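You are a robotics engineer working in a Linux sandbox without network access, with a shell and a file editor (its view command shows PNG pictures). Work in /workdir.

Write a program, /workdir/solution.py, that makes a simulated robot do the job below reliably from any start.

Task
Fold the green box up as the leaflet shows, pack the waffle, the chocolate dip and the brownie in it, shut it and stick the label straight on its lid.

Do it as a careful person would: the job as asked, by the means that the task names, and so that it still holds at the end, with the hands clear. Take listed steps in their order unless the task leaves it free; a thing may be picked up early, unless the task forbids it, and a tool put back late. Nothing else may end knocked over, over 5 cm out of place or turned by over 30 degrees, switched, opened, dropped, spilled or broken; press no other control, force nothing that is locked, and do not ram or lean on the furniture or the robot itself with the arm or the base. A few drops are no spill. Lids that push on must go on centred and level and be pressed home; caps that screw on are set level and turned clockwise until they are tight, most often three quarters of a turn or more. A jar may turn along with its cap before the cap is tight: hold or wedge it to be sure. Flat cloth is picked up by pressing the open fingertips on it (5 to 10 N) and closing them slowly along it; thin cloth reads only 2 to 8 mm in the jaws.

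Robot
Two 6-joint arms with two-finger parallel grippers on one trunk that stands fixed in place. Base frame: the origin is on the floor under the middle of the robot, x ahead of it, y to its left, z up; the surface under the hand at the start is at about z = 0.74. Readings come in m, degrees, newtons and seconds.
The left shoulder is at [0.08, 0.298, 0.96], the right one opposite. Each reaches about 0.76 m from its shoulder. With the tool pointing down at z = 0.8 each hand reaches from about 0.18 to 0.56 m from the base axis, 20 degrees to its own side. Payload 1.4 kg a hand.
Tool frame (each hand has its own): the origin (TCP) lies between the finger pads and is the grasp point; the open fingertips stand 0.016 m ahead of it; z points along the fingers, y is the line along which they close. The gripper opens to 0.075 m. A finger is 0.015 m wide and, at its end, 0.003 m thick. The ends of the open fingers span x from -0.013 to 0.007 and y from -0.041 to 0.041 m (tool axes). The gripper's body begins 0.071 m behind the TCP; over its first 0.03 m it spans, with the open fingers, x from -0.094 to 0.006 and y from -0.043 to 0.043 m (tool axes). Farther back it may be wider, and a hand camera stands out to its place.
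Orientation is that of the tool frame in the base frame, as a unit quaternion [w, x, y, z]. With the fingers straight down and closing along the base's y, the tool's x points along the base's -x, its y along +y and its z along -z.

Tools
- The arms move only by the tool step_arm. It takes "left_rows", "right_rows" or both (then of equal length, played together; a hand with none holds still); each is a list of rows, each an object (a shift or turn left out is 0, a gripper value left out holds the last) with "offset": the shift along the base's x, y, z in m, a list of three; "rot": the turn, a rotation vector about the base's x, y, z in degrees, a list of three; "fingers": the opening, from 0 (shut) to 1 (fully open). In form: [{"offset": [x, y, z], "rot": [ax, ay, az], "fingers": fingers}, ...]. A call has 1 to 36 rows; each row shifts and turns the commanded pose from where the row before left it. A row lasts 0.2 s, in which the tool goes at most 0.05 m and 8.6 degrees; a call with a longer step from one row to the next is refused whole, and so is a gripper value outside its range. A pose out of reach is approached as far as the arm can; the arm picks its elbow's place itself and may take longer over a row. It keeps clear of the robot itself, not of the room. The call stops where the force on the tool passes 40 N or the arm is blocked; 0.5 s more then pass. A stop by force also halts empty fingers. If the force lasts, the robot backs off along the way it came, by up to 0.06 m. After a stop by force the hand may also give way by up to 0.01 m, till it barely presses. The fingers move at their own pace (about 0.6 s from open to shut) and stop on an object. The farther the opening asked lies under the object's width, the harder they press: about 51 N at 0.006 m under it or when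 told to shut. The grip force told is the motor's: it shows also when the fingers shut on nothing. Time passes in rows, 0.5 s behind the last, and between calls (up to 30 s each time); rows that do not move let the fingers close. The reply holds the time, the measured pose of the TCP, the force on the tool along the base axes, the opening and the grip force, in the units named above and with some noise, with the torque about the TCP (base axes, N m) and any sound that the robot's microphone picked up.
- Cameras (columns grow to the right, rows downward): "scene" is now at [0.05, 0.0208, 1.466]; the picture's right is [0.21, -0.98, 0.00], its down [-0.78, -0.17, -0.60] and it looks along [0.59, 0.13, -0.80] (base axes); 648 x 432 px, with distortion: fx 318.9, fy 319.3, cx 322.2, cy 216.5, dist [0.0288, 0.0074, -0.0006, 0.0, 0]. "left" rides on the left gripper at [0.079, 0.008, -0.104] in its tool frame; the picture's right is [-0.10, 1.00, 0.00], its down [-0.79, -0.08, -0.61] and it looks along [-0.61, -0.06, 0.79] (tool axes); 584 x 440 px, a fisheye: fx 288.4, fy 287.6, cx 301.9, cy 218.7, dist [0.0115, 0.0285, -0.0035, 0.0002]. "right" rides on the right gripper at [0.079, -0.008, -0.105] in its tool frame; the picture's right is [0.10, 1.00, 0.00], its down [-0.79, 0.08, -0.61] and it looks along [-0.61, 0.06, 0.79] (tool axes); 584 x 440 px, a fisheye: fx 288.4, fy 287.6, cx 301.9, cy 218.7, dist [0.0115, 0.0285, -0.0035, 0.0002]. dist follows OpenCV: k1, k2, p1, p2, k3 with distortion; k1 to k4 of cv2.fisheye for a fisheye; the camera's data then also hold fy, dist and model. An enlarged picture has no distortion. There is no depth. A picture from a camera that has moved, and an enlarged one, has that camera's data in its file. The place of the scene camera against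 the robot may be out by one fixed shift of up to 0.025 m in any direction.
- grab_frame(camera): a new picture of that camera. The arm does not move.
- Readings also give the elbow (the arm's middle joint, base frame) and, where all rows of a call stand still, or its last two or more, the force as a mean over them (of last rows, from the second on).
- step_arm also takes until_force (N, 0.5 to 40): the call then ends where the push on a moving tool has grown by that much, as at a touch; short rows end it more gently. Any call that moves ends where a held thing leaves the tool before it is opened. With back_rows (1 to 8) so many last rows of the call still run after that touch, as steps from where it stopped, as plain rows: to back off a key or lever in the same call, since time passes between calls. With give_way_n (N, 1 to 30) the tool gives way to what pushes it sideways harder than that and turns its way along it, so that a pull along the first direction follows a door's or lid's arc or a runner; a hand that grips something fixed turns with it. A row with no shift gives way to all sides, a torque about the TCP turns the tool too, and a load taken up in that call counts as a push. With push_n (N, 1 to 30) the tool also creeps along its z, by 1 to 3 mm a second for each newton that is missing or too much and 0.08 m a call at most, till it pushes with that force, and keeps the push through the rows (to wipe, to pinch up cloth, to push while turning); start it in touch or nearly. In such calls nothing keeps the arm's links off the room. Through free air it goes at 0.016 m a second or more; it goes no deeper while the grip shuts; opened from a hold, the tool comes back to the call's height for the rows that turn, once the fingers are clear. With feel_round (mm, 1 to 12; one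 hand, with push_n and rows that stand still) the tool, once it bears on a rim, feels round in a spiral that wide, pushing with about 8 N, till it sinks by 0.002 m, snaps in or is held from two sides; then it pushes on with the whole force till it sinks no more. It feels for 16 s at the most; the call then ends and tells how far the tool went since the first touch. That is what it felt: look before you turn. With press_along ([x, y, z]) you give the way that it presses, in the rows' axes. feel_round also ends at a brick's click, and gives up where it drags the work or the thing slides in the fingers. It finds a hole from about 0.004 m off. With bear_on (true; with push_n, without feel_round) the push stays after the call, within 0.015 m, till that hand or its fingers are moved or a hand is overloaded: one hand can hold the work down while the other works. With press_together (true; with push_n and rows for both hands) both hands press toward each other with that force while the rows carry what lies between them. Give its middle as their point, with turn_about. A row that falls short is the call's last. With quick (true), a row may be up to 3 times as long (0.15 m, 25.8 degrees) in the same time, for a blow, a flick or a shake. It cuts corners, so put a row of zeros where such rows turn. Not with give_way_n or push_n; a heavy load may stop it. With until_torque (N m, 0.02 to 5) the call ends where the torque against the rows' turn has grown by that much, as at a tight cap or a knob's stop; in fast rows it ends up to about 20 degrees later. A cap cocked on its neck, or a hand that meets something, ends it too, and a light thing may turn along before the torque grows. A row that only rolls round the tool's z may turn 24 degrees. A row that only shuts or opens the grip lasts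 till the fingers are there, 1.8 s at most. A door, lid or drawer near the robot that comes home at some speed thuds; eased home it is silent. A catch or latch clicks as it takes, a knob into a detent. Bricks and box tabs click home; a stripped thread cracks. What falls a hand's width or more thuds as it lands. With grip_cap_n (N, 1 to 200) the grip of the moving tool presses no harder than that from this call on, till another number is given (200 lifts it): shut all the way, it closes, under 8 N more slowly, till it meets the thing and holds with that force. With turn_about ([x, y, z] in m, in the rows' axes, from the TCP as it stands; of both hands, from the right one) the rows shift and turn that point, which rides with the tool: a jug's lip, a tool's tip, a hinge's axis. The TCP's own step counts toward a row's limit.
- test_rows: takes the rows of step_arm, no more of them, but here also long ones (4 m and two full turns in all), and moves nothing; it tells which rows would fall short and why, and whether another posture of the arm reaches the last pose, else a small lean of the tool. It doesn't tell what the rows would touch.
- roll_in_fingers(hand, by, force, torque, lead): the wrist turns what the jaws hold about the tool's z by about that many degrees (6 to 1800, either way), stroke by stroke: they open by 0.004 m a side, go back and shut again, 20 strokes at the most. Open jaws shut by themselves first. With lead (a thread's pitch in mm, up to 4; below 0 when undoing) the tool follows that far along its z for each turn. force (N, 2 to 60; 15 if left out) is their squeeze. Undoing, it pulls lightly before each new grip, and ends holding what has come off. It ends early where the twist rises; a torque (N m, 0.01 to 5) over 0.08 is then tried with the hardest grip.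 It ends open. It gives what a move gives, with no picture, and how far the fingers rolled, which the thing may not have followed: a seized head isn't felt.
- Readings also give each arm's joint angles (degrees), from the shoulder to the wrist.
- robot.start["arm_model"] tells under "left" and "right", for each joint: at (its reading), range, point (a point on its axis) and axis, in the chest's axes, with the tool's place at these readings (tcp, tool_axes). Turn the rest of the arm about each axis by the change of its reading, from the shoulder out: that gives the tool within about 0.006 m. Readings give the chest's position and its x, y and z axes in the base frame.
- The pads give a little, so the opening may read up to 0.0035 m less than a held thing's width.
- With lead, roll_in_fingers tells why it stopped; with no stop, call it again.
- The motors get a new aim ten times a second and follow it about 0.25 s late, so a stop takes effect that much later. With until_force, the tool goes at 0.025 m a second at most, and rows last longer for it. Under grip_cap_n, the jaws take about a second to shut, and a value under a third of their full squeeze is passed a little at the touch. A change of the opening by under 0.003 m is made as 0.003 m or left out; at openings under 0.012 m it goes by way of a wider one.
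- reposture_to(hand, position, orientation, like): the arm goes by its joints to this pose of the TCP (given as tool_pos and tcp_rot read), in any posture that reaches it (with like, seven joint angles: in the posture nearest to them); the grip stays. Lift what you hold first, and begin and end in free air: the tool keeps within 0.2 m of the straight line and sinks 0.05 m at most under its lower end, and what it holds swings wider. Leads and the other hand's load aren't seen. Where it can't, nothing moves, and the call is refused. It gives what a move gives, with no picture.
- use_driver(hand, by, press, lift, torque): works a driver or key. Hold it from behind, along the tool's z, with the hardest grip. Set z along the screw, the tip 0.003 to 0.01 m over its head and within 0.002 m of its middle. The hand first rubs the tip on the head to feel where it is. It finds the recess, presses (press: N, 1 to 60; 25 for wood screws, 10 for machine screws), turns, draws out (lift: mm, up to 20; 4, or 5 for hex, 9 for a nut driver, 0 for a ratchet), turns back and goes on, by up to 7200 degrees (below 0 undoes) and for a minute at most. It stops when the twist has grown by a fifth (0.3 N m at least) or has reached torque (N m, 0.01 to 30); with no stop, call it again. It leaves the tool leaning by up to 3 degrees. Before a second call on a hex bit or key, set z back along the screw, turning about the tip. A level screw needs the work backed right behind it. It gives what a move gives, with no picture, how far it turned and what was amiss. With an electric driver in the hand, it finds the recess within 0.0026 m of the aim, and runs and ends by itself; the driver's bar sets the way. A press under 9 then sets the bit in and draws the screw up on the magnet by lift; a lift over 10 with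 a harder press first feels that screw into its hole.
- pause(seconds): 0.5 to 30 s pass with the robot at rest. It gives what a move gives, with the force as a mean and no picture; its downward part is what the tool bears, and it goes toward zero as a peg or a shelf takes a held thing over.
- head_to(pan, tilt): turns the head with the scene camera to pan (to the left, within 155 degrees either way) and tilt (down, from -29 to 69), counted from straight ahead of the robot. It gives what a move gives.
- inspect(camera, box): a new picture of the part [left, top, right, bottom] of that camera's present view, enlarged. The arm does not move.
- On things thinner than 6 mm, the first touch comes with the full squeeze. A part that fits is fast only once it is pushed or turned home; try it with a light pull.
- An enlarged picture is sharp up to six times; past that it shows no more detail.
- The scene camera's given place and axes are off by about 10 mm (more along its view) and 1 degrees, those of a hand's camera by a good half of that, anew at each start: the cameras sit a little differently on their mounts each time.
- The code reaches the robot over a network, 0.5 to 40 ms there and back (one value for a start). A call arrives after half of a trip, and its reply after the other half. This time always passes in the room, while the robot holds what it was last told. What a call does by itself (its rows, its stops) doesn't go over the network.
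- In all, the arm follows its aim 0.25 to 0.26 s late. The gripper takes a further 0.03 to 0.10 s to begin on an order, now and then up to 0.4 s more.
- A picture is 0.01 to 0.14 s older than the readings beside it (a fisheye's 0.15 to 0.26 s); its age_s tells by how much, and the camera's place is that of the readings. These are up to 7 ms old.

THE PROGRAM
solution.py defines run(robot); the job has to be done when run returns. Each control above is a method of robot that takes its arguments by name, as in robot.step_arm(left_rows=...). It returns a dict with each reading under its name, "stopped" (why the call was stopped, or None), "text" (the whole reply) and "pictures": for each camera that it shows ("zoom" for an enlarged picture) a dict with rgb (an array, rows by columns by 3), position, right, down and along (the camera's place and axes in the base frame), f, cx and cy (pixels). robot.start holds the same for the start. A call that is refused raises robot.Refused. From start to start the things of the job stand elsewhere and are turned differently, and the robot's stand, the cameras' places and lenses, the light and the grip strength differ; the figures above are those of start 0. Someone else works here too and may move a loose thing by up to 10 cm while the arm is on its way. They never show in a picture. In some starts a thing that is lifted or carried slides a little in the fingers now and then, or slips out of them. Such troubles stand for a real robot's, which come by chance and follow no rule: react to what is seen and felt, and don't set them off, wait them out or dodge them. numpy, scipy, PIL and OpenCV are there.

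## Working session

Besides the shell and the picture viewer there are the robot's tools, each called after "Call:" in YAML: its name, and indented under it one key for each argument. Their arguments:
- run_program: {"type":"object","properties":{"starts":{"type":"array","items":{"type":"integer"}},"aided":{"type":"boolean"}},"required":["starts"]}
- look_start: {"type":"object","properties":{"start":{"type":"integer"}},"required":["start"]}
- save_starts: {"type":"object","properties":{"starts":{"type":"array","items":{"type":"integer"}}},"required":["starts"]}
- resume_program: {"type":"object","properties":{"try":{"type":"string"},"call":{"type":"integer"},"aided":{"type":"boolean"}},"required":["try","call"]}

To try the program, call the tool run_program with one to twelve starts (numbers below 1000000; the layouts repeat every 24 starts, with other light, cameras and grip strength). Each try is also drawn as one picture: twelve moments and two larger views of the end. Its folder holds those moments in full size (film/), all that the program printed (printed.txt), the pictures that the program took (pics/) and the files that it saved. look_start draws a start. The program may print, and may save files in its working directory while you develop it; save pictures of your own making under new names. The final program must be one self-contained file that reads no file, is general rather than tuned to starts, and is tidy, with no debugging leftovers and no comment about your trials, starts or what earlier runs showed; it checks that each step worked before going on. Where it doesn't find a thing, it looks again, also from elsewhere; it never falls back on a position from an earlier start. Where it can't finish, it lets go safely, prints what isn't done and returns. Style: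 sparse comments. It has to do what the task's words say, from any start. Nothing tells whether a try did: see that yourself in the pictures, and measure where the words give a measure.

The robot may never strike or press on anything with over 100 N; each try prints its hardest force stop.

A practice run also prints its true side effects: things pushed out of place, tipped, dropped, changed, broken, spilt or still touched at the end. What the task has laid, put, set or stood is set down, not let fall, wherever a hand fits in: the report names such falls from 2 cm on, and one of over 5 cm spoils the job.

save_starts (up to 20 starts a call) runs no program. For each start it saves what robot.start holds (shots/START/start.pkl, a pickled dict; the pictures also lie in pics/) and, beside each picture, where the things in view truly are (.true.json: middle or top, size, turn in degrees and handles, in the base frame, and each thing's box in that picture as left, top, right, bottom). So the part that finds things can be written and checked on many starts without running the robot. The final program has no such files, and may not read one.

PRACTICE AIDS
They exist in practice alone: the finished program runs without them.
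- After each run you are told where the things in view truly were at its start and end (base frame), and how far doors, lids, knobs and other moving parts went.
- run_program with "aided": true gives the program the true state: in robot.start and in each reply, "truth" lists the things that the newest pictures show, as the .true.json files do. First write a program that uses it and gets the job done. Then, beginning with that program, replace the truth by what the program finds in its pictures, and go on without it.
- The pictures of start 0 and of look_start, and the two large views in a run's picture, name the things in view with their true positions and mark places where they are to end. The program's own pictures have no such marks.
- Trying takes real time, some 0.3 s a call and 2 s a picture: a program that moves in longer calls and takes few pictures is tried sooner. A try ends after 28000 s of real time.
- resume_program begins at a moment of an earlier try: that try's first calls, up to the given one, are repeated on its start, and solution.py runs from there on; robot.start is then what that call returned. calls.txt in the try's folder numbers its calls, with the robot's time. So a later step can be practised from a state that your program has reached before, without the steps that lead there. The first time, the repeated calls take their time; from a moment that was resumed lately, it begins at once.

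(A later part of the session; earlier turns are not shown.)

```bash
cd /workdir && cat src/00_head.py src/10_model.py src/20_arm.py
```

```text
from itertools import chain, islice

import numpy as np
import cv2
from scipy.ndimage import map_coordinates
from scipy.optimize import least_squares
from scipy.spatial.transform import Rotation

HANDS = ("left", "right")
TABLE = 0.74


# ---------------------------------------------------------------- geometry

def unit(v):
    v = np.asarray(v, float)
    return v / (np.linalg.norm(v) + 1e-12)


def expm(w):
    return cv2.Rodrigues(np.asarray(w, float))[0]


def logm(R):
    return Rotation.from_matrix(R).as_rotvec()


def rx(deg):
    return expm([np.radians(deg), 0, 0])


def ry(deg):
    return expm([0, np.radians(deg), 0])


def rz(deg):
    return expm([0, 0, np.radians(deg)])


def pose(p=(0, 0, 0), R=None):
    T = np.eye(4)
    T[:3, 3] = p
    if R is not None:
        T[:3, :3] = R
    return T


def inv(T):
    return pose(-T[:3, :3].T @ T[:3, 3], T[:3, :3].T)


def apply(T, P):
    return np.asarray(P, float) @ T[:3, :3].T + T[:3, 3]


def hinge(point, axis, rad):
    R = expm(np.asarray(axis, float) * rad)
    return pose(point - R @ point, R)


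def blend(A, B, s):
    turn = logm(B[:3, :3] @ A[:3, :3].T)
    return pose(A[:3, 3] + s * (B[:3, 3] - A[:3, 3]), expm(s * turn) @ A[:3, :3])


def gap(A, B):
    return np.linalg.norm(B[:3, 3] - A[:3, 3]), np.degrees(np.linalg.norm(logm(B[:3, :3] @ A[:3, :3].T)))


def polar(degrees, radius):
    return radius * np.cos(np.radians(degrees)), radius * np.sin(np.radians(degrees))


def tan(degrees):
    return np.tan(np.radians(degrees))


def wrap(deg):
    return (deg + 180.0) % 360.0 - 180.0


def read_pose(reply, hand):
    w, x, y, z = reply[hand + "_tcp_rot"]
    return pose(reply[hand + "_tool_pos"], Rotation.from_quat([x, y, z, w]).as_matrix())


DOWN = np.diag([-1.0, 1.0, -1.0])
REAL_JOINTS = [0, 1, 3, 4, 5, 6]


def read_joints(reply, hand):
    return np.radians(np.array(reply[hand + "_joint angles"], float)[REAL_JOINTS])


class Chain:
    """Kinematics of one arm, in the base frame."""

    def __init__(self, start, hand):
        m = start["arm_model"][hand]
        chest = pose(start["chest position"], np.array(start["chest axes"], float).T)
        self.zero = np.radians(np.array(m["at"], float)[REAL_JOINTS])
        self.low, self.high = np.radians(np.array(m["range"], float)[REAL_JOINTS]).T
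        self.points = apply(chest, np.array(m["point"], float)[REAL_JOINTS])
        self.axes = np.array([chest[:3, :3] @ unit(a) for a in np.array(m["axis"], float)[REAL_JOINTS]])
        R = Rotation.from_matrix(np.array(m["tool_axes"], float).T).as_matrix()
        self.home = chest @ pose(m["tcp"], R)

    def frames(self, q):
        T, points, axes = np.eye(4), np.zeros((6, 3)), np.zeros((6, 3))
        for i in range(6):
            points[i] = T[:3, :3] @ self.points[i] + T[:3, 3]
            axes[i] = T[:3, :3] @ self.axes[i]
            T = T @ hinge(self.points[i], self.axes[i], q[i] - self.zero[i])
        return T @ self.home, points, axes

    def fk(self, q):
        return self.frames(q)[0]

    def jacobian(self, q):
        T, points, axes = self.frames(q)
        return T, np.vstack([np.cross(axes, T[:3, 3] - points).T, axes.T])

    def ik(self, goal, q, margin=0.0, stiff=0.15):
        q = np.array(q, float)
        weight = np.array([1, 1, 1, stiff, stiff, stiff])
        for _ in range(40):
            T, J = self.jacobian(q)
            e = np.r_[goal[:3, 3] - T[:3, 3], logm(goal[:3, :3] @ T[:3, :3].T)] * weight
            if np.abs(e).max() < 2e-5:
                break
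            J = J * weight[:, None]
            dq = np.linalg.solve(J.T @ J + 2e-5 * np.eye(6), J.T @ e)
            dq *= min(1.0, 0.35 / (np.abs(dq).max() + 1e-9))
            q = np.clip(q + dq, self.low + margin, self.high - margin)
        return q, np.abs(e).max()
# ---------------------------------------------------------------- the box
# Box frame: origin in the middle of its floor, x to its right, y toward the lid, z up.

def mirrored(points, sx=1, sy=1):
    return [(sx * x, sy * y) for x, y in points][::sx * sy]


def box_panels():
    """name: (parent, point on the crease, axis of folding, outline), in mm on the flat blank."""
    ear = [(100, 65), (152.5, 65), (156.3, 68.8), (156.3, 110.7), (131, 125), (100, 127)]
    wing = [(92.2, 132.7), (101.5, 133.7), (110.5, 137.5), (120.3, 144.3), (131.5, 155.5), (143, 171),
            (150.3, 182.5), (150.3, 221.5), (92.2, 242.5)]
    corner = [(87, 249.1), (87, 289), (85, 297.5), (79.5, 305.5), (73.5, 309.2), (65, 311)]
    notch = [(-11, -129.3), (-9.5, -123.6), (-5.5, -119.6), (0, -118.1), (5.5, -119.6), (9.5, -123.6), (11, -129.3)]

    def rect(x0, x1, y0, y1):
        return [(x0, y0), (x1, y0), (x1, y1), (x0, y1)]

    panels = {
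        "floor": (None, (0, 0), (1, 0), rect(-103.3, 103.3, -61.6, 61.6)),
        "front": ("floor", (0, -61.6), (-1, 0), [(-100, -129.3)] + notch + [(100, -129.3), (100, -61.6), (-100, -61.6)]),
        "back": ("floor", (0, 61.6), (1, 0), rect(-100, 100, 61.6, 129.7)),
        "lid": ("back", (0, 129.7), (1, 0), rect(-92.2, 92.2, 129.7, 249.1)),
        "tuck": ("lid", (0, 249.1), (1, 0), corner + mirrored(corner, -1)),
    }
    for s, side in ((-1, "L"), (1, "R")):
        axis = (0, -s)
        panels["fear" + side] = ("front", (100 * s, 0), axis, mirrored(ear, s, -1))
        panels["bear" + side] = ("back", (100 * s, 0), axis, mirrored(ear, s))
        panels["wing" + side] = ("lid", (92.2 * s, 0), axis, mirrored(wing, s))
        panels["outer" + side] = ("floor", (103.3 * s, 0), axis, mirrored(rect(103.3, 171.3, -62.7, 62.7), s))
        panels["top" + side] = ("outer" + side, (171.3 * s, 0), axis, mirrored(rect(171.3, 178.1, -58.2, 58.2), s))
        panels["inner" + side] = ("top" + side, (178.1 * s, 0), axis,
                                  mirrored([(178.1, -58.2), (242.5, -55.5), (242.5, 55.5), (178.1, 58.2)], s))
    return {name: (parent, np.array([*point, 0]) / 1000, np.array([*axis, 0.0]),
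                   np.array([(x, y, 0) for x, y in outline]) / 1000)
            for name, (parent, point, axis, outline) in panels.items()}


PANELS = box_panels()
CREASES = [name for name in PANELS if name != "floor"]
CARD = 0.0016


def panel_poses(T, angles):
    poses = {}
    for name, (parent, point, axis, _) in PANELS.items():
        poses[name] = T if parent is None else poses[parent] @ hinge(point, axis, np.radians(angles.get(name, 0.0)))
    return poses


def inside(outline, P):
    x, y = P[:, 0, None], P[:, 1, None]
    a, b = outline, np.roll(outline, -1, 0)
    dy = np.where(b[:, 1] == a[:, 1], 1e-12, b[:, 1] - a[:, 1])
    crossing = ((a[:, 1] > y) != (b[:, 1] > y)) & (x < a[:, 0] + (y - a[:, 1]) * (b[:, 0] - a[:, 0]) / dy)
    return crossing.sum(1) % 2 == 1


def edge_samples(step=0.005):
    """Points along every panel's outline: place, direction, panel, and whether it is a cut edge."""
    points, tangents, owners = [], [], []
    for k, (_, _, _, outline) in enumerate(PANELS.values()):
        for a, b in zip(outline, np.roll(outline, -1, 0)):
            n = int(round(np.linalg.norm(b - a) / step))
            for i in range(n):
                points.append(a + (b - a) * (i + 0.5) / n)
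                tangents.append(unit(b - a))
                owners.append(k)
    points, tangents = np.array(points), np.array(tangents)
    outward = np.cross(tangents, [0, 0, 1.0])
    cut = ~np.any([inside(p[3], points + 0.001 * outward) for p in PANELS.values()], 0)
    open_edge = ~np.any([inside(p[3], points + 0.006 * outward) for p in PANELS.values()], 0)
    return points, tangents, outward, np.array(owners), cut, open_edge


EDGE_POINT, EDGE_ALONG, EDGE_OUT, EDGE_OWNER, EDGE_CUT, EDGE_OPEN = edge_samples()


# ---------------------------------------------------------------- cameras

class View:
    """A picture with its camera; T maps camera axes (right, down, along) to the base frame."""

    def __init__(self, picture):
        self.rgb = np.asarray(picture["rgb"])
        R = np.array([picture["right"], picture["down"], picture["along"]], float).T
        self.T = pose(picture["position"], Rotation.from_matrix(R).as_matrix())
        self.f = np.array([picture["f"], picture.get("fy", picture["f"])], float)
        self.c = np.array([picture["cx"], picture["cy"]], float)
        self.model = picture.get("model")
        self.dist = np.array(picture.get("dist", np.zeros(5)), float)
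        self.size = np.array(self.rgb.shape[1::-1])
        self.smooth = cv2.GaussianBlur(self.rgb.astype(np.float32), (0, 0), 0.7)
        r, g, b = np.moveaxis(self.smooth, -1, 0)
        self.light = (r + g + b) / 3
        self.green = g - (r + b) / 2
        self.greenness = np.minimum(g - r, 1.6 * (g - b)) / (g + 12)

    def project(self, P, T=None):
        T = self.T if T is None else T
        d = (np.asarray(P, float) - T[:3, 3]) @ T[:3, :3]
        k = self.dist
        if self.model == "fisheye":
            r = np.hypot(d[..., 0], d[..., 1]) + 1e-12
            t = np.minimum(np.arctan2(r, d[..., 2]), 1.7)
            m = d[..., :2] * (t * (1 + t**2 * (k[0] + t**2 * (k[1] + t**2 * (k[2] + t**2 * k[3])))) / r)[..., None]
        else:
            m = d[..., :2] / np.maximum(d[..., 2:], 1e-3)
            if self.model:
                x, y = m[..., 0], m[..., 1]
                r2 = np.minimum(x * x + y * y, 3.0)
                s = 1 + r2 * (k[0] + r2 * (k[1] + r2 * k[4]))
                m = np.stack([x * s + 2 * k[2] * x * y + k[3] * (r2 + 2 * x * x),
                              y * s + k[2] * (r2 + 2 * y * y) + 2 * k[3] * x * y], -1)
        return m * self.f + self.c

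    def rays(self, pixels):
        m = ((np.asarray(pixels, float) - self.c) / self.f).reshape(-1, 1, 2)
        if self.model == "fisheye":
            m = cv2.fisheye.undistortPoints(m, np.eye(3), self.dist[:4])
        elif self.model:
            m = cv2.undistortPoints(m, np.eye(3), self.dist)
        d = np.c_[m.reshape(-1, 2), np.ones(len(m))] @ self.T[:3, :3].T
        return d / np.linalg.norm(d, axis=1, keepdims=True)

    def on_plane(self, pixels, z):
        d = self.rays(pixels)
        return self.T[:3, 3] + d * ((z - self.T[2, 3]) / np.minimum(d[:, 2], -1e-3))[:, None]

    def within(self, pixels, border=3):
        ok = np.all((pixels > border) & (pixels < self.size - 1 - border), -1)
        if self.model == "fisheye":
            ok &= np.linalg.norm((pixels - self.c) / self.f, axis=-1) < 1.02
        return ok

    def sample(self, layer, pixels):
        return map_coordinates(layer, [pixels[..., 1], pixels[..., 0]], order=1, mode="nearest")


def nudge(T, x):
    return pose(T[:3, 3] + x[:3], expm(x[3:6]) @ T[:3, :3])
# ---------------------------------------------------------------- arms

class Trouble(Exception):
    pass


FRICTION = np.radians([0.15, 1.1, 0.85, 0.6, 0.65, 0.55])
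PLAY = np.radians([-0.12, -0.06, 0.02, -0.05, -0.14, -0.2])
SAG = np.radians([0.0, 0.04, 0.05, 0.5, 0.1, 0.04])
SOFTNESS = 1 / np.array([80.0, 80.0, 80.0, 10.5, 10.5, 10.5])
OPEN = 0.075
TIP = np.array([0.0, 0.0, 0.016])
HAND = np.array([(x, y * s, z) for s in (-1, 1) for x, y, z in (
    (0, 40, 16), (7, 58, -60), (-94, 43, -71), (-94, 43, -101), (94, 22, -92), (94, 22, -120))]) / 1000
# Balls that stand for the hand: place in the tool frame, then the radius kept from the trunk and from the other arm.
BALLS = np.array([(0, 0, 0, -58, 17), (3, 38, 12, -54, 5), (3, -38, 12, -54, 5), (-45, 0, -86, 1, 15),
                  (-85, 35, -86, -31, 16), (-85, -35, -86, -31, 16), (0, 35, -86, -33, 8), (0, -35, -86, -33, 8),
                  (79, 0, -104, -39, 14), (-44, 0, -140, -35, 31), (40, 0, -120, -53, 10),
                  (0, 0, 0, -25, 34), (0, 0, 0, -19, 46), (0, 0, 0, -5, 51)]) / 1000


def beyond(a, b):
    return np.hypot(np.maximum(a, 0), np.maximum(b, 0)) + np.minimum(np.maximum(a, b), 0)


class Arm:
    """One arm: what it was told, where its motors are, and where the tool then truly is."""

    def __init__(self, start, hand):
        self.hand = hand
        self.side = -1 if hand == "left" else 1
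        self.chain = Chain(start, hand)
        self.told = read_pose(start, hand)
        self.q = read_joints(start, hand)
        self.aim = self.q.copy()
        self.way = np.zeros(6)
        self.trim = np.zeros(6)
        self.load = np.zeros(3)
        self.contact = TIP
        self.strain = np.zeros(6)
        self.offsets = np.zeros(6)
        self.base = np.eye(4)
        self.mount = inv(self.told) @ View(start["pictures"][hand]).T
        self.goal = self.true_pose(self.q)
        self.fingers = 1.0
        self.read(start)

    def read(self, reply):
        self.q = self.chain.ik(read_pose(reply, self.hand), read_joints(reply, self.hand))[0]
        self.force = np.array(reply[self.hand + "_wrist_force"], float)
        self.width = reply[self.hand + "_grip_width"]

    def gravity(self, q):
        T, P, A = self.chain.frames(q)
        links = [((P[1] + P[2]) / 2, 1.5), ((P[2] + P[3]) / 2, 1.0), ((P[3] + P[4]) / 2, 0.45),
                 ((P[4] + P[5]) / 2, 0.4), (apply(T, [-0.04, 0, -0.09]), 0.75)]
        places = np.array([p for p, _ in links])
        weights = 9.81 * np.array([m for _, m in links])
        torque = np.zeros(6)
        for i in range(1, 6):
            lever = weights[i - 1:] @ (places[i - 1:] - P[i])
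            torque[i] = A[i, 1] * lever[0] - A[i, 0] * lever[1]
        return torque

    def flex(self, q, way):
        return SAG * (self.gravity(q) - self.strain) + PLAY * way

    def true_pose(self, q):
        return self.base @ self.chain.fk(q + self.offsets + self.flex(q, self.way))

    @property
    def T(self):
        return self.true_pose(self.q)

    @property
    def lag(self):
        return apply(self.goal, TIP) - apply(self.T, TIP)

    def solve(self, T, q):
        """Motor angles that put the tool at T, and by how much they miss it."""
        goal = inv(self.base) @ T
        for _ in range(2):
            shift = self.offsets + SAG * self.gravity(q)
            q, miss = self.chain.ik(goal, q + shift, -0.06)
            q = q - shift
        over = np.maximum(self.chain.low + 0.02 - q, q - self.chain.high + 0.02).max()
        return np.clip(q, self.chain.low, self.chain.high), max(miss, 0.15 * over)

    def command(self):
        q = self.aim + (FRICTION - PLAY) * self.way + self.trim + (SOFTNESS + SAG) * self.strain
        return self.chain.fk(np.clip(q, self.chain.low, self.chain.high))

    def step_to(self, T, load, ease=2.0):
        """The command that brings the tool to T and has it push there with the force `load`."""
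        q, miss = self.solve(T, self.aim)
        if miss > 0.01:
            raise Trouble("a place is out of the %s arm's reach" % self.hand)
        strain = self.chain.jacobian(q)[1].T @ np.r_[load, np.cross(T[:3, :3] @ self.contact, load)]
        change = q - self.aim + 0.5 * SOFTNESS * (strain - self.strain)
        self.way = np.clip(self.way + np.clip(change / np.radians(0.1), -ease, ease), -1, 1)
        self.trim *= np.exp(-np.abs(q - self.aim) / np.radians(8))
        self.aim, self.goal, self.load, self.strain = q, T, load, strain
        return self.command()

    def correct(self):
        """Shift the command so that joints stuck short of their aim get there."""
        error = self.aim - PLAY * self.way + SAG * self.strain - self.q
        off = np.abs(error) > np.radians([0.08, 0.08, 0.08, 0.2, 0.2, 0.4])
        turning = off & (error * self.way < 0.5 * np.abs(error))
        self.trim = np.clip(self.trim + np.where(off, error, 0) * np.where(turning, 0.0, 1.0), -0.03, 0.03)
        self.trim = np.where(turning, 0.5 * self.trim - 0.15 * FRICTION * np.sign(error), self.trim)
        self.way = np.where(off, np.sign(error), self.way)
        return self.command()

    def eased(self, T, axis, elbow=50):
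        """T, leaned about this axis through the fingertips as far as it takes to keep the elbow bent."""
        tip, start = apply(T, TIP), np.r_[self.aim[0], 0.9, 1.3, 0.7, self.aim[4:]]
        for lean in range(0, 40, 2):
            leaned = hinge(tip, axis, np.radians(lean)) @ T
            q, miss = self.solve(leaned, start)
            if miss < 0.001 and q[2] > np.radians(elbow):
                break
        return leaned

    def nearest(self, T, q):
        """Motor angles well inside their ranges that bring the tool to T's place, turned as nearly like it as can be."""
        margin = np.radians([3, 3, 22, 4, 4, 3])
        shift = self.offsets + SAG * self.gravity(q)
        return self.chain.ik(inv(self.base) @ T, q + shift, margin, 0.03)[0] - shift

    def route(self, stops):
        """Poses along straight lines through free air, bent where the joints can't follow them."""
        path, q, A = [], self.aim, self.goal
        for B in stops:
            last, turns = self.nearest(B, self.posture(B)), [q]
            for T in line(A, B, 0.04, 7.0):
                turns.append(self.nearest(T, turns[-1]))
            if np.abs(turns[-1] - last).max() > 0.2 or np.abs(np.diff(turns, axis=0)).max() > 0.35:
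                turns = np.linspace(q, last, int(np.abs(last - q).max() / 0.1) + 2)
            path += [self.true_pose(each) for each in turns[1:]]
            q, A = turns[-1], path[-1]
        return path

    def posture(self, T):
        """A first guess at the joints for T."""
        x, y, _ = T[:3, 3] - 0.15 * T[:3, 2] - self.chain.points[0]
        turn = np.arctan2(y, x)
        out, across = rz(np.degrees(turn))[:, :2].T @ T[:3, 2]
        q = np.r_[turn, 0.7, 1.5, 0.9 - np.arctan2(out, -T[2, 2]), 1.57, 0]
        guesses = [q + [0, 0, 0, 0, s * np.arcsin(across), 0] for s in (-1, 1)]
        q = max(guesses, key=lambda q: self.chain.fk(q)[:3, 2] @ T[:3, 2])
        R = self.chain.fk(q)[:3, :3].T @ T[:3, :3]
        q[5] = np.arctan2(R[1, 0], R[0, 0])
        return self.chain.ik(T, np.clip(q, self.chain.low, self.chain.high))[0]

    def balls(self, q):
        T, P, _ = self.chain.frames(q)
        return np.r_[apply(T, BALLS[:-3, :3]), P[3:5], [(3 * P[3] + P[2]) / 4]]

    def comfort(self, T, q=None):
        """Joints for T, and the least room (degrees or mm) to the joints' ends, the trunk and the table."""
        q, miss = self.solve(T, self.posture(T) if q is None else q)
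        if miss > 0.001:
            return q, -10 - 1000 * miss
        x, y, z = self.balls(q).T
        trunk = np.minimum(beyond(x - 0.224, z - 0.911), beyond(np.hypot(x - 0.065, np.abs(y) - 0.3) - 0.118, z - 1.064))
        joints = np.degrees(np.minimum(q - self.chain.low, self.chain.high - q)) - [0, 0, 25, 0, 12, 0]
        return q, min(joints.min(), 1000 * (trunk - BALLS[:, 3]).min() - 10, 1000 * (z[-3:].min() - TABLE) - 45,
                      1000 * (apply(T, HAND[np.abs(HAND[:, 2]) > 0.05])[:, 2].min() - TABLE) - 3)

    def restart(self, reply):
        """After a stop the robot aims at where the arm is."""
        self.told, self.aim = read_pose(reply, self.hand), self.q.copy()
        self.way, self.trim, self.strain, self.load = np.zeros(6), np.zeros(6), np.zeros(6), np.zeros(3)
        self.goal = self.T

    def reaches(self, poses, q=None):
        q = self.aim if q is None else q
        for T in poses:
            q, miss = self.solve(T, q)
            if miss > 0.001:
                return None
        return q


def line(A, B, step=0.03, turn=6.0):
    d, a = gap(A, B)
    n = int(max(1, np.ceil(d / step), np.ceil(a / turn)))
    return [blend(A, B, (i + 1) / n) for i in range(n)]


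def through(A, poses, step=0.03, turn=6.0):
    path = []
    for B in poses:
        path += line(A, B, step, turn)
        A = B
    return path


def shifted(T, d):
    return pose(T[:3, 3] + d, T[:3, :3])


def raised(T, dz):
    return shifted(T, [0, 0, dz])


def lifted(T, clear):
    """T, raised till all of the hand is this high over the table."""
    return raised(T, max(0.0, TABLE + clear - apply(T, HAND)[:, 2].min()))


class Rig:
    """The robot: plays paths of true tool poses on either or both arms."""

    def __init__(self, robot):
        self.robot = robot
        self.left, self.right = self.arms = [Arm(robot.start, hand) for hand in HANDS]
        self.reply = robot.start
        self.clicks = 0

    def other(self, arm):
        return self.right if arm is self.left else self.left

    def take(self, reply):
        self.reply = reply
        self.clicks += sum(row.count("click") for row in reply["text"].splitlines() if row.startswith("heard"))
        for arm in self.arms:
            arm.read(reply)

    def send(self, commands, **options):
        """commands: {arm: [(commanded pose, fingers), ...]}, all equally long."""
        rows = {arm: [] for arm in commands}
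        for k in range(len(next(iter(commands.values())))):
            gaps = [gap(arm.told, c[k][0]) for arm, c in commands.items()]
            n = int(max(max(1, np.ceil(d / 0.049), np.ceil(a / 8.4)) for d, a in gaps))
            for arm, c in commands.items():
                T, fingers = c[k]
                row = {"offset": ((T[:3, 3] - arm.told[:3, 3]) / n).tolist(),
                       "rot": (np.degrees(logm(T[:3, :3] @ arm.told[:3, :3].T)) / n).tolist()}
                if fingers is not None:
                    row["fingers"] = arm.fingers = float(fingers)
                rows[arm] += [row] * n
                arm.told = T
        for i in range(0, len(next(iter(rows.values()))), 36):
            self.take(self.robot.step_arm(**{arm.hand + "_rows": r[i:i + 36] for arm, r in rows.items()}, **options))
            if self.reply["stopped"]:
                holding = {arm: (arm.goal, arm.load) for arm in self.arms if arm not in commands}
                for arm in self.arms:
                    arm.restart(self.reply)
                for arm, (T, load) in holding.items():
                    self.play({arm: [T] * 3}, loads={arm: load})
                return False
        return True

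    def play(self, paths, fingers=None, loads={}, ease=2.0, **options):
        """paths: {arm: [true poses]}, one pose a row; the shorter one waits at its end. Loads change evenly."""
        n = max(len(p) for p in paths.values())
        commands, before = {}, [dict(vars(arm)) for arm in self.arms]
        for arm in {*paths, *loads}:
            path = list(paths.get(arm, [arm.goal]))
            path += path[-1:] * (n - len(path))
            f = fingers.get(arm) if isinstance(fingers, dict) else fingers if arm in paths else None
            ramp = np.linspace(arm.load, np.asarray(loads.get(arm, arm.load), float), n + 1)[1:]
            try:
                steps = [arm.step_to(T, load, ease) for T, load in zip(path, ramp)]
            except Trouble:
                for each, state in zip(self.arms, before):
                    vars(each).update(state)
                raise
            commands[arm] = list(zip(steps, f if np.ndim(f) else [f] * n))
        return self.send(commands, **options)

    def bear(self, loads, rows=4):
        return self.play({arm: [arm.goal] * rows for arm in loads}, loads=loads)

    def settle(self, arms, tolerance=0.001, tries=4):
        for _ in range(tries):
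            late = [arm for arm in arms if gap(arm.T, arm.goal)[0] > tolerance]
            if not late:
                break
            self.send({arm: [(arm.correct(), None)] * 2 for arm in late})

    def go(self, goals, fingers=None, step=0.035, turn=6.5, tolerance=None, **options):
        """goals: {arm: pose or list of poses}, joined by straight lines."""
        paths = {arm: through(arm.goal, g if isinstance(g, list) else [g], step, turn) for arm, g in goals.items()}
        done = self.play(paths, fingers, **options)
        if done and tolerance:
            self.settle(list(goals), tolerance)
        return done

    def grip(self, arm, fingers, **options):
        for _ in range(3):
            before = arm.width
            self.send({arm: [(arm.told, fingers)] * 3}, **options)
            if abs(arm.width - before) < 0.002 or abs(arm.width - fingers * OPEN) < 0.004:
                break
```

```bash
cd /workdir && cat src/30_calib.py src/50_job.py src/55_slide.py
```

```text
# ---------------------------------------------------------------- finding the blank, calibrating

def find_blank(view):
    """Rough pose of the flat blank, and how well its outline matches."""
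    cell = 0.005
    xs, ys = np.arange(-0.2, 1.15, cell), np.arange(-0.85, 0.85, cell)
    grid = np.stack([*np.meshgrid(xs, ys), np.full((len(ys), len(xs)), TABLE)], -1)
    pixels = view.project(grid)
    green = ((view.sample(view.greenness, pixels) > 0.17) & view.within(pixels)).astype(np.float32)
    half, best = 66, (-1, None)
    for yaw in range(0, 360, 4):
        shape = np.zeros((2 * half + 1,) * 2, np.uint8)
        for _, _, _, outline in PANELS.values():
            cv2.fillPoly(shape, [np.round((outline @ rz(yaw).T)[:, :2] / cell + half).astype(np.int32)], 1)
        rim = cv2.dilate(shape, np.ones((9, 9), np.uint8)) - shape
        score = cv2.matchTemplate(green, shape.astype(np.float32) - rim, cv2.TM_CCORR) / shape.sum()
        row, col = np.unravel_index(score.argmax(), score.shape)
        if score[row, col] > best[0]:
            best = score[row, col], pose([xs[col + half], ys[row + half], TABLE + CARD], rz(yaw))
    return best[1], best[0]


def outline_points(view, T, B, reach):
    """Where the blank's outline shows in the picture, near where it is expected."""
    P = apply(B, EDGE_POINT[EDGE_OPEN])
    p = view.project(P, T)
    along = view.project(P + 1e-3 * EDGE_ALONG[EDGE_OPEN] @ B[:3, :3].T, T) - p
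    outward = view.project(P + 1e-3 * EDGE_OUT[EDGE_OPEN] @ B[:3, :3].T, T) - p
    n = np.c_[-along[:, 1], along[:, 0]] / (np.linalg.norm(along, axis=1, keepdims=True) + 1e-9)
    n *= np.sign(np.sum(n * outward, 1))[:, None]
    s = np.arange(-reach - 3, reach + 3.01, 0.5)
    scan = p[:, None] + n[:, None] * s[None, :, None]
    green, hue, light = (view.sample(layer, scan) for layer in (view.green, view.greenness, view.light))
    fall = green[:, 4:-8] - green[:, 8:-4]
    onto_table = (hue[:, :-12] > 0.15) & (hue[:, 12:] < 0.12) & (light[:, 12:] > 0.75 * light[:, :-12])
    i = np.argmax(fall * onto_table, 1)
    k = np.arange(len(P))
    good = (fall[k, i] > 5) & onto_table[k, i] & view.within(p, 6) & (i > 0) & (i < fall.shape[1] - 1)
    i = np.clip(i, 1, fall.shape[1] - 2)
    a, b, c = fall[k, i - 1], fall[k, i], fall[k, i + 1]
    offset = s[6:-6][i] + 0.5 * np.clip(0.5 * (a - c) / np.minimum(a - 2 * b + c, -1e-6), -1, 1)
    return EDGE_POINT[EDGE_OPEN][good], (p + n * offset[:, None])[good], n[good]


def camera_from_blank(view, B, reaches=(30, 20, 10, 5, 3, 2)):
    """The camera's pose in the blank's frame, or None."""
    T = view.T
    for reach in reaches:
        P, seen, n = outline_points(view, T, B, reach)
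        if len(P) < 60:
            return None
        P = apply(B, P)
        fit = least_squares(lambda x: np.r_[np.sum((view.project(P, nudge(T, x)) - seen) * n, 1), x * reach * 4],
                            np.zeros(6), loss="cauchy", f_scale=max(0.5, reach / 5), x_scale=[1, 1, 1, 4, 4, 4])
        T = nudge(T, fit.x)
    return inv(B) @ T if len(P) > 120 and np.median(np.abs(fit.fun)) < 0.35 else None


TIP_SEEN = np.array([[0.0042, -0.0393, 0.016], [0.0042, 0.0393, 0.016]])


def fingertips(views, mount):
    """The two open fingertips' pixels in a hand camera."""
    light = np.median([v.light for v in views], 0)
    tips = []
    for guess in views[0].project(TIP_SEEN, mount):
        x, y = np.round(guess).astype(int)
        patch = cv2.resize(light[y - 28:y + 29, x - 28:x + 29], None, fx=4, fy=4, interpolation=cv2.INTER_CUBIC)
        dark = (patch < (np.percentile(patch, 3) + np.percentile(patch, 60)) / 2).astype(np.uint8)
        count, labels, stats, _ = cv2.connectedComponentsWithStats(dark)
        if count < 2:
            return None
        rows, cols = np.nonzero(labels == 1 + stats[1:, cv2.CC_STAT_AREA].argmax())
        if rows.min() < 4:
            return None
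        tips.append((np.array([cols[rows < rows.min() + 6].mean(), rows.min() - 0.5]) + 0.5) / 4 - 0.5 + [x - 28, y - 28])
    return np.array(tips)


def calibrate(arms, sights, tips, scene_in_blank, scene_given, B):
    """Fit both arms' joint offsets, bases and camera mounts, and the blank's place, to the sights of the blank."""
    flex = {arm: [arm.flex(q, way) for q, way, _, _ in sights[arm]] for arm in arms}

    def unpack(x):
        blank = pose(B[:3, 3] + [x[0], x[1], 0], expm([0, 0, x[2]]) @ B[:3, :3])
        parts = []
        for arm, y in zip(arms, x[3:].reshape(2, 18)):
            shoulder = pose(arm.chain.points[1])
            parts.append((y[:6], nudge(shoulder, y[6:12]) @ inv(shoulder), nudge(arm.mount, y[12:]), y))
        return blank, parts

    def difference(A, C):
        return np.r_[(A[:3, 3] - C[:3, 3]) * 1000, logm(A[:3, :3] @ C[:3, :3].T) * 180]

    def residuals(x):
        blank, parts = unpack(x)
        r = [difference(blank @ scene_in_blank, scene_given) * [0.05, 0.05, 0.05, 0.2, 0.2, 0.2]]
        for arm, (offsets, base, mount, y) in zip(arms, parts):
            for (q, _, seen, _), bend in zip(sights[arm], flex[arm]):
                r.append(difference(base @ arm.chain.fk(q + offsets + bend) @ mount, blank @ seen))
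            if tips[arm] is not None:
                r.append((sights[arm][0][3].project(TIP_SEEN, mount) - tips[arm]).ravel())
            r.append(y * np.repeat([30, 30, 120, 60, 70, 70], 3))
        return np.concatenate(r)

    fit = least_squares(residuals, np.zeros(39), loss="soft_l1", x_scale=0.01)
    blank, parts = unpack(fit.x)
    for arm, (offsets, base, mount, _) in zip(arms, parts):
        arm.offsets, arm.base, arm.mount = offsets, base, mount
        arm.goal = arm.true_pose(arm.aim)
    return blank, fit


def slid(B, x):
    return pose(B[:3, 3] + [x[0], x[1], 0], expm([0, 0, x[2]]) @ B[:3, :3])


def fit_flat(view, B, reaches=(20, 10, 5, 3)):
    """The flat blank's place on the table, refined from its outline; None if it isn't there."""
    for reach in reaches:
        P, seen, n = outline_points(view, view.T, B, reach)
        if len(P) < 60:
            return None
        fit = least_squares(lambda x: np.sum((view.project(apply(slid(B, x), P)) - seen) * n, 1),
                            np.zeros(3), loss="cauchy", f_scale=max(0.5, reach / 5), x_scale=[1, 1, 5])
        B = slid(B, fit.x)
    return B if np.median(np.abs(fit.fun)) < 1.0 else None
# ---------------------------------------------------------------- the job

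def tool(tip, along, camera):
    """Tool pose with the fingertips at tip, the fingers along `along` and the camera's side toward `camera`."""
    z = unit(along)
    x = unit(np.asarray(camera, float) - z * np.dot(camera, z))
    R = np.array([x, np.cross(z, x), z]).T
    return pose(np.asarray(tip, float) - R @ TIP, R)


def mm(*values):
    return np.array(values, float) / 1000


class Cell(Rig):
    """The robot with its cameras."""

    def __init__(self, robot):
        super().__init__(robot)
        self.scene_fix = np.eye(4)
        self.B = None
        self.angles = {}

    def force(self, *newtons):
        return self.B[:3, :3] @ np.array(newtons, float)

    def rest_pose(self, arm):
        return pose([0.24, -0.47 * arm.side, 0.99], rz(-25 * arm.side) @ DOWN)

    def park(self, arms=None, fingers=None):
        self.play({arm: arm.route([lifted(arm.goal, 0.16), self.rest_pose(arm)]) for arm in arms or self.arms}, fingers)

    def approach(self, arm, T, fingers, clear=0.11, tolerance=0.0015, via=()):
        """Up, across at a height of `clear` over the table, and down to T, slowly at the end."""
        path = arm.route([lifted(stop, clear) for stop in (arm.goal, *via, T)] + [raised(T, 0.025)])
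        if self.play({arm: path + line(path[-1], T, 0.006, 3)}, fingers, {arm: np.zeros(3)}) and tolerance:
            self.settle([arm], tolerance)

    def scene(self):
        view = View(self.robot.grab_frame(camera="scene")["pictures"]["scene"])
        view.T = self.scene_fix @ view.T
        return view

    def zoom(self, points, margin=12):
        """An enlarged scene picture of these points."""
        pixels = self.wide.project(points)
        low = np.maximum(pixels.min(0) - margin, 0)
        high = np.minimum(pixels.max(0) + margin, self.wide.size - 1)
        view = View(self.robot.inspect(camera="scene", box=[int(v) for v in (*low, *high)])["pictures"]["zoom"])
        view.T = self.scene_fix @ view.T
        return view

    def hand_view(self, arm):
        view = View(self.robot.grab_frame(camera=arm.hand)["pictures"][arm.hand])
        view.T = arm.T @ arm.mount
        return view

    def sight_poses(self, arm, B):
        """Varied poses from which the hand's camera sees the blank."""
        rng = np.random.default_rng(3)
        middle = apply(B, mm(0, 50, 0))
        poses = []
        for roll in (-75, -50, -25, 0, 0, 25, 50, 75, 95):
            for _ in range(300):
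                R = (rx(arm.side * rng.uniform(-5, 50)) @ ry(rng.uniform(-40, 15))
                     @ rz(arm.side * (roll + rng.uniform(-12, 12))) @ DOWN)
                T = pose([rng.uniform(0.28, 0.48), -arm.side * rng.uniform(-0.06, 0.2), rng.uniform(0.865, 0.90)], R)
                eye = T @ arm.mount
                look = eye[:3, 2]
                spot = eye[:3, 3] + look * (TABLE - eye[2, 3]) / min(look[2], -0.01)
                if (look[2] < -0.55 and eye[2, 3] > 0.9 and np.linalg.norm(spot - middle) < 0.15
                        and arm.reaches(line(poses[-1] if poses else self.rest_pose(arm), T, 0.1, 25)) is not None):
                    poses.append(T)
                    break
        return poses

    def calibrate(self):
        self.robot.head_to(pan=0, tilt=57)
        self.park(fingers=1.0)
        self.scene_fix = np.eye(4)
        self.wide = self.scene()
        given = self.wide.T
        B, match = find_blank(self.wide)
        scene_in_blank = camera_from_blank(self.wide, B)
        if scene_in_blank is None:
            raise Trouble("the flat box was not found")
        sights, tips = {}, {}
        for arm in self.arms:
            sights[arm] = []
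            for T in self.sight_poses(arm, B):
                self.play({arm: line(arm.goal, T, 0.045, 7.5) + [T]})
                view = self.hand_view(arm)
                seen = camera_from_blank(view, B)
                if seen is not None:
                    sights[arm].append((arm.q.copy(), arm.way.copy(), seen, view))
            self.park([arm])
            tips[arm] = fingertips([s[3] for s in sights[arm]], arm.mount)
        self.B, fit = calibrate(self.arms, sights, tips, scene_in_blank, given, B)
        self.scene_fix = self.B @ scene_in_blank @ inv(given)
        self.wide.T = self.scene_fix @ given
        note("calibrated", [len(s) for s in sights.values()], [t is not None for t in tips.values()], np.median(np.abs(fit.fun)))
# ---------------------------------------------------------------- sliding the blank

HUB = mm(0, 45, 0)


def yaw_of(T):
    return np.degrees(np.arctan2(T[1, 0], T[0, 0]))


class Slider(Cell):
    def drag(self, route, hub=HUB, apart=0.09):
        """Presses two fingertips on the box, either side of `hub`, and takes it through these poses."""
        across = blend(self.B, route[-1], 0.5)[:3, :3].T @ [0, apart, 0]

        def tip(arm, B):
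            T = tool(apply(B, hub - arm.side * across), (0.1, 0.3 * arm.side, -1), (-1, 0, 0))
            return arm.eased(T, np.array([0, -1.0, 0]))

        first = {arm: tip(arm, self.B) for arm in self.arms}
        self.play({arm: arm.route([lifted(arm.goal, hub[2] + 0.05), raised(T, 0.06), raised(T, 0.025)])
                   for arm, T in first.items()}, 0.0, grip_cap_n=200)
        self.go(first, step=0.006, tolerance=0.003)
        down = np.array([0, 0, -8.0])
        self.bear({arm: down for arm in self.arms}, 3)
        poses = through(self.B, route, 0.012, 5)
        paths = {arm: [tip(arm, B) for B in poses] for arm in self.arms}
        for k in range(0, len(poses), 5):
            part = {arm: path[k:k + 5] for arm, path in paths.items()}
            self.play(part, loads={arm: down + 2.5 * unit(p[-1][:3, 3] - arm.goal[:3, 3]) for arm, p in part.items()})
        for _ in range(3):
            lags = {arm: arm.lag * [1, 1, 0] for arm in self.arms}
            if max(np.linalg.norm(lag) for lag in lags.values()) < 0.003:
                break
            self.bear({arm: arm.load + 200 * lag for arm, lag in lags.items()}, 2)
        self.play({arm: [arm.T] * 2 + [raised(arm.T, dz) for dz in (0.01, 0.03, 0.06)] for arm in self.arms},
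                  loads={arm: np.zeros(3) for arm in self.arms})
```

```bash
cd /workdir && cat src/60_fold.py src/80_main.py
```

```text
# ---------------------------------------------------------------- folding

class Folder(Arranger):
    """Moves that fold the box. Places are in mm in the box frame; s is -1 on the left and 1 on the right."""

    def at(self, tip, along, camera=(0, -1, 0), finger=None, width=OPEN):
        """Tool pose; with `finger` (a direction), the tip of the finger on that side goes to `tip`."""
        T = tool(mm(*tip), along, camera)
        if finger is not None:
            T = T @ pose([0, -width / 2 * np.sign(T[:3, 1] @ finger), 0])
        return self.B @ T

    def on_panel(self, name, angles, tip, along, camera):
        return panel_poses(self.B, angles)[name] @ tool(mm(*tip), along, camera)

    def turning(self, T, point, axis, torque):
        """The force at the fingertips that puts this torque on a crease."""
        axis = self.force(*axis)
        lever = apply(T, TIP) - apply(self.B, mm(*point))
        lever -= axis * (lever @ axis)
        return torque * np.cross(axis, lever) / (lever @ lever)

    def hold(self, arm, along, u=30, v=20, newtons=18):
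        T = self.at((arm.side * u, v, 0), along)
        self.approach(arm, raised(T, 0.007), 0.0, tolerance=0.002)
        self.go({arm: T}, step=0.003)
        self.bear({arm: [0, 0, -newtons]})

    def let_go(self, arm, up=0.11):
        self.bear({arm: np.zeros(3)}, 3)
        self.go({arm: raised(arm.goal, up)})

    def edge_stroke(self, arm, crease, v, length, angle, last, reach):
        """Catches a side flap's edge with one pad and swings the flap up about its crease."""
        s, holder = arm.side, self.other(arm)
        hold = holder.load.copy()

        def pad(x, z):
            lean = 7 if length < 100 else np.interp(x, [110, 135], [7, 1])
            return arm.eased(self.at((s * (crease + x), v, z), (-s * tan(lean), 0, -1), finger=(s, 0, 0)), self.B[:3, 0])

        def push(points, newtons, step, down=0):
            inward = self.force(-s * newtons, 0, 0)
            self.go({arm: [pad(*p) for p in points]}, step=step,
                    loads={arm: inward - [0, 0, down], holder: hold - 0.4 * inward})

        x, z = polar(angle, length)
        if z < 8:
            firm = 7 if length < 100 else 5.5
            self.approach(arm, pad(x + 10, 4), 1.0)
            push([(x + 9, -2), (x + 6, -3)], 0, 0.003, 3)
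            push([(x + 2, -3), (x - 2, -3)], firm, 0.003, 3)
            push([(x - 2, 8), polar(15, length - 2)], firm, 0.003)
            push([polar(a, length - 4) for a in (22, 29)], firm / 2, 0.005)
        else:
            self.approach(arm, pad(x + 14, max(3, z - 15)), 1.0)
            push([(x - 4, max(3, z - 15))], 2, 0.004)
        push([polar(a, reach) for a in np.linspace(35, last, int(last - 35) // 10 + 1) if a > angle], 0, 0.008)
        return pad

    def crease_back_ear(self, arm):
        s, name = arm.side, "bear" + "LR"[arm.side > 0]
        pad = self.edge_stroke(arm, 100, 84, 56.3, self.angles[name], 175, 42)
        self.bear({arm: [0, 0, -6]})
        self.trace("flat", arm)
        self.go({arm: [pad(*polar(a, r)) for a, r in ((160, 44), (130, 46), (100, 50), (80, 60), (80, 90))]},
                step=0.015, loads={arm: np.zeros(3)})

    def lift_front_ear(self, arm):
        pad = self.edge_stroke(arm, 100, -90, 56.3, self.angles["fear" + "LR"[arm.side > 0]], 45, 45)
        self.go({arm: [pad(62, 25), pad(66, 60)]}, step=0.012)

    def lift_front_wall(self, arm):
        """Takes the raised ear as a handle, bends the front wall up by it and lays the ear flat again."""
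        s, name = arm.side, "fear" + "LR"[arm.side > 0]

        def pinch(wall):
            return self.on_panel(name, {"front": wall, name: 55}, (s * 126, -92, -0.8), (-s, tan(11), 0), (0, -1, 0))

        T = pinch(0)
        lower = apply(inv(self.B), apply(T, TIP) - 0.015 * T[:3, 1] * np.sign(T[2, 1])) * 1000

        def under(x, z):
            return shifted(T, self.force(s * (100 + x) - lower[0], 0, z - lower[2]) / 1000)

        self.approach(arm, under(68, 5), 0.4)
        self.go({arm: [under(50, 5), under(40, 8), T]}, step=0.006)
        self.grip(arm, 0.0)
        self.go({arm: [pinch(a) for a in (10, 20, 30, 40, 50, 56, 45, 35, 25)]}, turn=4)
        self.grip(arm, 0.4)
        self.go({arm: arm.goal @ pose([0, 0, -0.045])})

    def flatten_front_ear(self, arm):
        s, name = arm.side, "fear" + "LR"[arm.side > 0]
        wall = self.angles["front"] - 4

        def tip(w):
            p = apply(panel_poses(np.eye(4), {"front": wall, name: w})[name], mm(s * 146, -100, 1)) * 1000
            return self.at(p, (-s * 0.25, 0, -1))

        self.approach(arm, tip(45), 0.0, tolerance=None)
        self.go({arm: [tip(w) for w in (30, 15, 0, -8, -8, 15, 45)]}, step=0.005)

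    def overbend_front_wall(self, arm):
        s = arm.side

        def tip(x, z, lean):
            return self.at((s * 40, -61.6 - x, z), (0, tan(lean), -1), (s, 0, 0))

        def arc(angles, radius, lean, torque):
            path = [tip(*polar(a, radius), lean) for a in angles]
            self.go({arm: path}, step=0.008, loads={arm: self.turning(path[-1], (0, -61.6, 0), (-1, 0, 0), torque)})

        first = self.angles["front"]
        x, z = polar(first, 67.7)
        self.approach(arm, tip(x + 20, max(6, z - 22), 25), 0.0)
        self.go({arm: tip(x - 3, max(6, z - 22), 25)}, step=0.006)
        for angles in ((20, 35), (50, 65), (80, 95), (110, 125)):
            if angles[0] > first - 5:
                arc(angles, 54, 24, 0.3 if angles[0] > 1.6 * first else 0.08)
        arc((135, 145), 56, 15, 0.4)
        for torque in (0.9, 1.15, 1.35, 1.55):
            arc((163,), 56, 15, torque)
            _, y, z = apply(inv(self.B) @ arm.T, TIP) - mm(0, -61.6, 0)
            self.trace("flat", arm)
            if np.degrees(np.arctan2(z, y)) < 18.5 or np.linalg.norm(arm.force) > 33:
                break
        self.go({arm: [tip(*polar(a, 54), 15) for a in (155, 140)]}, step=0.01, loads={arm: np.zeros(3)})
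        self.go({arm: [tip(*polar(a, 54), 15) for a in (120, 100, 85)] + [tip(25, 60, 10), tip(25, 100, 10)]}, step=0.015)

    def crease_front_ear(self, arm):
        """Sweeps the upright ear round with a fingertip, low down so that the wall isn't pushed over."""
        s, wall = arm.side, min(self.angles["front"], 86) - 4

        def tip(w, up=0, off=4):
            (c, n), roll = polar(w, 1), np.interp(w, [10, 90], [70, 50])
            front, out = np.interp(w, [0, 40, 100, 150], [0.6, 0.45, 0, -0.3]), np.interp(w, [0, 60, 120, 170], [0, 0.25, 0.3, 0.2])
            ahead, inward = polar(roll, 1)
            z = 11 + up + max(0, 35 * n * np.cos(np.radians(wall)))
            return self.at((s * (100 + 35 * c + off * n), -61.6 + 35 * n - off * c, z), (-s * out, front, -1),
                           (-s * inward, -ahead, -front * ahead - out * inward))

        first = self.angles["fear" + "LR"[s > 0]] - 8
        self.approach(arm, tip(first, off=15), 0.0, tolerance=0.002)
        for last, newtons in ((30, 1), (90, 1.3), (150, 2.2), (180, 2.5)):
            if last > first:
                c, n = polar(last, newtons)
                self.go({arm: [tip(w) for w in np.linspace(first, last, int(last - first) // 10 + 2)]}, step=0.01,
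                        loads={arm: self.force(-s * n, c, 0)})
                first = last
        self.trace("flat", arm)
        self.go({arm: [tip(w, up) for w, up in ((160, 0), (140, 15), (115, 35), (95, 55), (80, 85))]}, step=0.015,
                loads={arm: np.zeros(3)})

    def lift_side(self, arm):
        pad = self.edge_stroke(arm, 103.3, 0, 139.2, self.angles["outer" + "LR"[arm.side > 0]], 98, 122)
        self.trace("up", arm)
        self.go({arm: [pad(*polar(a, r)) for a, r in ((70, 124), (55, 128), (42, 140), (40, 165), (50, 190))]}, step=0.02)

    def raise_back_wall(self, arm):
        """Pinches the back ear's corner lightly, so that it pivots between the pads, and carries it round."""
        s, name, holder = arm.side, "bear" + "LR"[arm.side > 0], self.other(arm)

        def pinch(wall):
            p = apply(panel_poses(np.eye(4), {"back": wall, name: 90})[name], mm(s * 146, 102, -0.8)) * 1000
            T = self.at(p, (0, tan(np.interp(wall, [0, 90], [12, 48])), -1))
            return arm.eased(T, self.B[:3, 0]) @ pose(mm(-1, 0, 8))

        self.approach(arm, pinch(0), 0.4)
        self.grip(arm, 0.0, grip_cap_n=22)
        torque = 0.6
        for wall in (15, 30, 45, 60, 75, 90):
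            pull = self.turning(pinch(wall), (0, 61.6, 0), (1, 0, 0), torque)
            self.go({arm: [pinch(wall - 7), pinch(wall)]}, step=0.005, loads={arm: pull, holder: [*(-0.7 * pull[:2]), -24]})
            torque = np.clip(torque + 6 * arm.lag @ unit(pull), 0.3, 1.1)
        self.play({arm: [arm.T] * 4}, loads={arm: [0, 0, -18], holder: np.zeros(3)})

    def right_front_wall(self, arm):
        def tip(v):
            return self.at((arm.side * 65, v, 45), (-arm.side * 0.2, tan(25), -1))

        self.approach(arm, tip(-90 - 60 * np.cos(np.radians(self.angles["front"]))), 0.0, tolerance=None)
        self.go({arm: tip(-68)}, step=0.006, loads={arm: self.force(0, 2, 0)})
        self.trace("righted", arm)
        self.go({arm: [tip(-85), raised(tip(-85), 0.05)]}, step=0.012, loads={arm: np.zeros(3)})

    def roll_side(self, arm):
        """One fingertip pushes the side up and over; the other then backs the outer wall while the jaws close."""
        s, width, self.clicks = arm.side, 0.05, 0

        def tip(a, z, lean=30):
            return self.at((s * a, -5, z), (-s * tan(lean), tan(25), -1), finger=(-s, 0, 0), width=width)

        def push(poses, a, z):
            self.go({arm: poses}, step=0.008, turn=3, loads={arm: self.force(s * a, 0, z)})

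        def about(centre, radius, angle):
            return np.add(centre, polar(angle, radius))

        first = self.angles["outer" + "LR"[s > 0]]
        a, z = about((103.3, 0), 139.2, first)
        self.approach(arm, tip(a + 16, z - 22), width / OPEN, clear=0.16, tolerance=None)
        push([tip(*about((108, 0), 112, w)) for w in np.linspace(first + 5, 90, 6)], -1.5, 0)
        push([tip(*about((104, 68), 43, w)) for w in (105, 120, 135)], -3, -3)
        push([tip(*about((103, 70), 42, w)) for w in (150, 165, 180)], 0, -4)
        push([tip(60, 55, 20), tip(59, 40, 10), tip(64, 25, 0), tip(69, 14, -12)], 0, -2)
        self.grip(arm, 0.0, grip_cap_n=35)
        self.trace("shut", arm)
        self.grip(arm, 0.0, grip_cap_n=10)
        self.go({arm: tip(75, 22, 0)}, step=0.004, turn=3, loads={arm: np.zeros(3)})
        for cap, down in ((10, 14), (16, 24), (22, 30)):
            self.grip(arm, 0.0, grip_cap_n=cap)
            self.bear({arm: [0, 0, -down]})
            self.trace("down %s" % self.clicks, arm)
            if self.clicks >= 2 and down > 20:
                break
        self.play({arm: [arm.T] * 3}, loads={arm: [0, 0, -15]})
        self.grip(arm, 0.0, grip_cap_n=40)

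    def release(self, arm, fingers=0.42, back=0.09):
        """Opens the jaws and draws the hand back along the fingers."""
        self.play({arm: [arm.T] * 3}, loads={arm: np.zeros(3)})
        self.grip(arm, fingers, grip_cap_n=200)
        self.go({arm: arm.goal @ pose([0, 0, -back])})
# ---------------------------------------------------------------- the whole job

class Job(Labeller):
    def until(self, step, arm, crease, low, high=360, tries=3):
        """Repeats a step till this crease is seen between these angles."""
        for _ in range(tries):
            if low < self.angles[crease] < high:
                return
            step(arm)
            self.look(crease)
        if not low < self.angles[crease] < high:
            raise Trouble("the box's %s panel stays at %.0f degrees" % (crease, self.angles[crease]))

    def fold_left(self):
        L, R = self.arms
        self.park([L])
        self.hold(R, (-0.55, 0, -1))
        self.look()
        self.until(self.crease_back_ear, L, "bearL", 83)
        self.until(self.lift_front_ear, L, "fearL", 9)
        self.until(self.lift_front_wall, L, "front", 15, tries=2)
        self.until(self.flatten_front_ear, L, "fearL", -90, 12)
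        self.mark("wall20")
        self.until(self.overbend_front_wall, L, "front", 78)
        self.until(self.crease_front_ear, L, "fearL", 84)
        self.until(self.lift_side, L, "outerL", 25)
        self.let_go(R)
        self.park([R])

    def fold_right(self):
        L, R = self.arms
        self.hold(L, (0.3, 0.65, -1), 23, 17)
        self.look()
        self.until(self.crease_back_ear, R, "bearR", 83)
        self.until(self.crease_front_ear, R, "fearR", 84)
        self.until(self.lift_side, R, "outerR", 25)
        self.until(self.right_front_wall, R, "front", 84)

    def lock_sides(self):
        L, R = self.arms
        self.raise_back_wall(R)
        self.go({L: L.goal @ pose([0, 0, -0.12])})
        self.look("back")
        if self.angles["back"] < 80:
            raise Trouble("the back wall is not up")
        self.mark("free")
        self.roll_side(L)
        if self.clicks < 2:
            raise Trouble("the left side is not locked")
        self.release(R, 0.25, 0.07)
        self.look()
        self.mark("left")
        self.roll_side(R)
        if self.clicks < 2:
            raise Trouble("the right side is not locked")
        self.release(R)
        self.release(L)
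        self.park()
        self.look()

    def pack_food(self):
        self.packing_place = self.B
        for name in FOOD:
            for _ in range(7):
                self.survey()
                if name not in self.food:
                    break
                if self.packing(name, self.food[name]):
                    self.pack(name)
                else:
                    self.move_aside(name, apply(self.B, patch(mm(330, 200))))
                self.park([self.left])
            else:
                raise Trouble("the %s is not in the box" % name)

    def fold_wing(self, arm):
        if self.angles["wing" + "LR"[arm.side > 0]] < 40:
            self.swing_wing(arm)
            self.look("wing" + "LR"[arm.side > 0])
        self.squeeze_wing(arm)

    def fold_wings(self):
        L, R = self.arms
        self.hold_side(L)
        self.turn_box(L, pose([max(0.425, self.place[0, 3]), 0.02, TABLE + CARD], rz(-90)))
        self.bear({L: [0, 0, -16]})
        self.look()
        self.until(self.fold_wing, R, "wingR", 84)
        self.park([R])
        self.release(L)
        self.park([L])
        self.look()
        self.hold_side(R)
        self.look()
        self.until(self.fold_wing, L, "wingL", 84)

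    def shut_lid(self):
        L, R = self.arms
        self.swing_tuck(L)
        self.release(R)
        self.clasp_lid(R)
        self.park([L])
        self.lower_lid(R)
        self.park([R])
        self.look("lid")
        self.until(self.press_lid, R, "lid", 88, tries=2)

    def stick_label(self):
        self.park()
        self.survey()
        style, B = self.label_plan()
        if B is not self.B:
            self.drag([B], mm(0, 0, 68), 0.06)
            self.park()
            self.look()
        if not self.peel_label(style):
            raise Trouble("the label was not picked up")
        self.lay_label(style)
        self.park()
        self.survey()
        self.rub_label()
        self.park()
        self.look()

    def work(self):
        for step in (self.calibrate, self.survey, self.choose_place, self.arrange, self.fold_left, self.fold_right,
                     self.lock_sides, self.pack_food, self.fold_wings, self.shut_lid, self.stick_label):
            step()
            self.mark(step.__name__)
```

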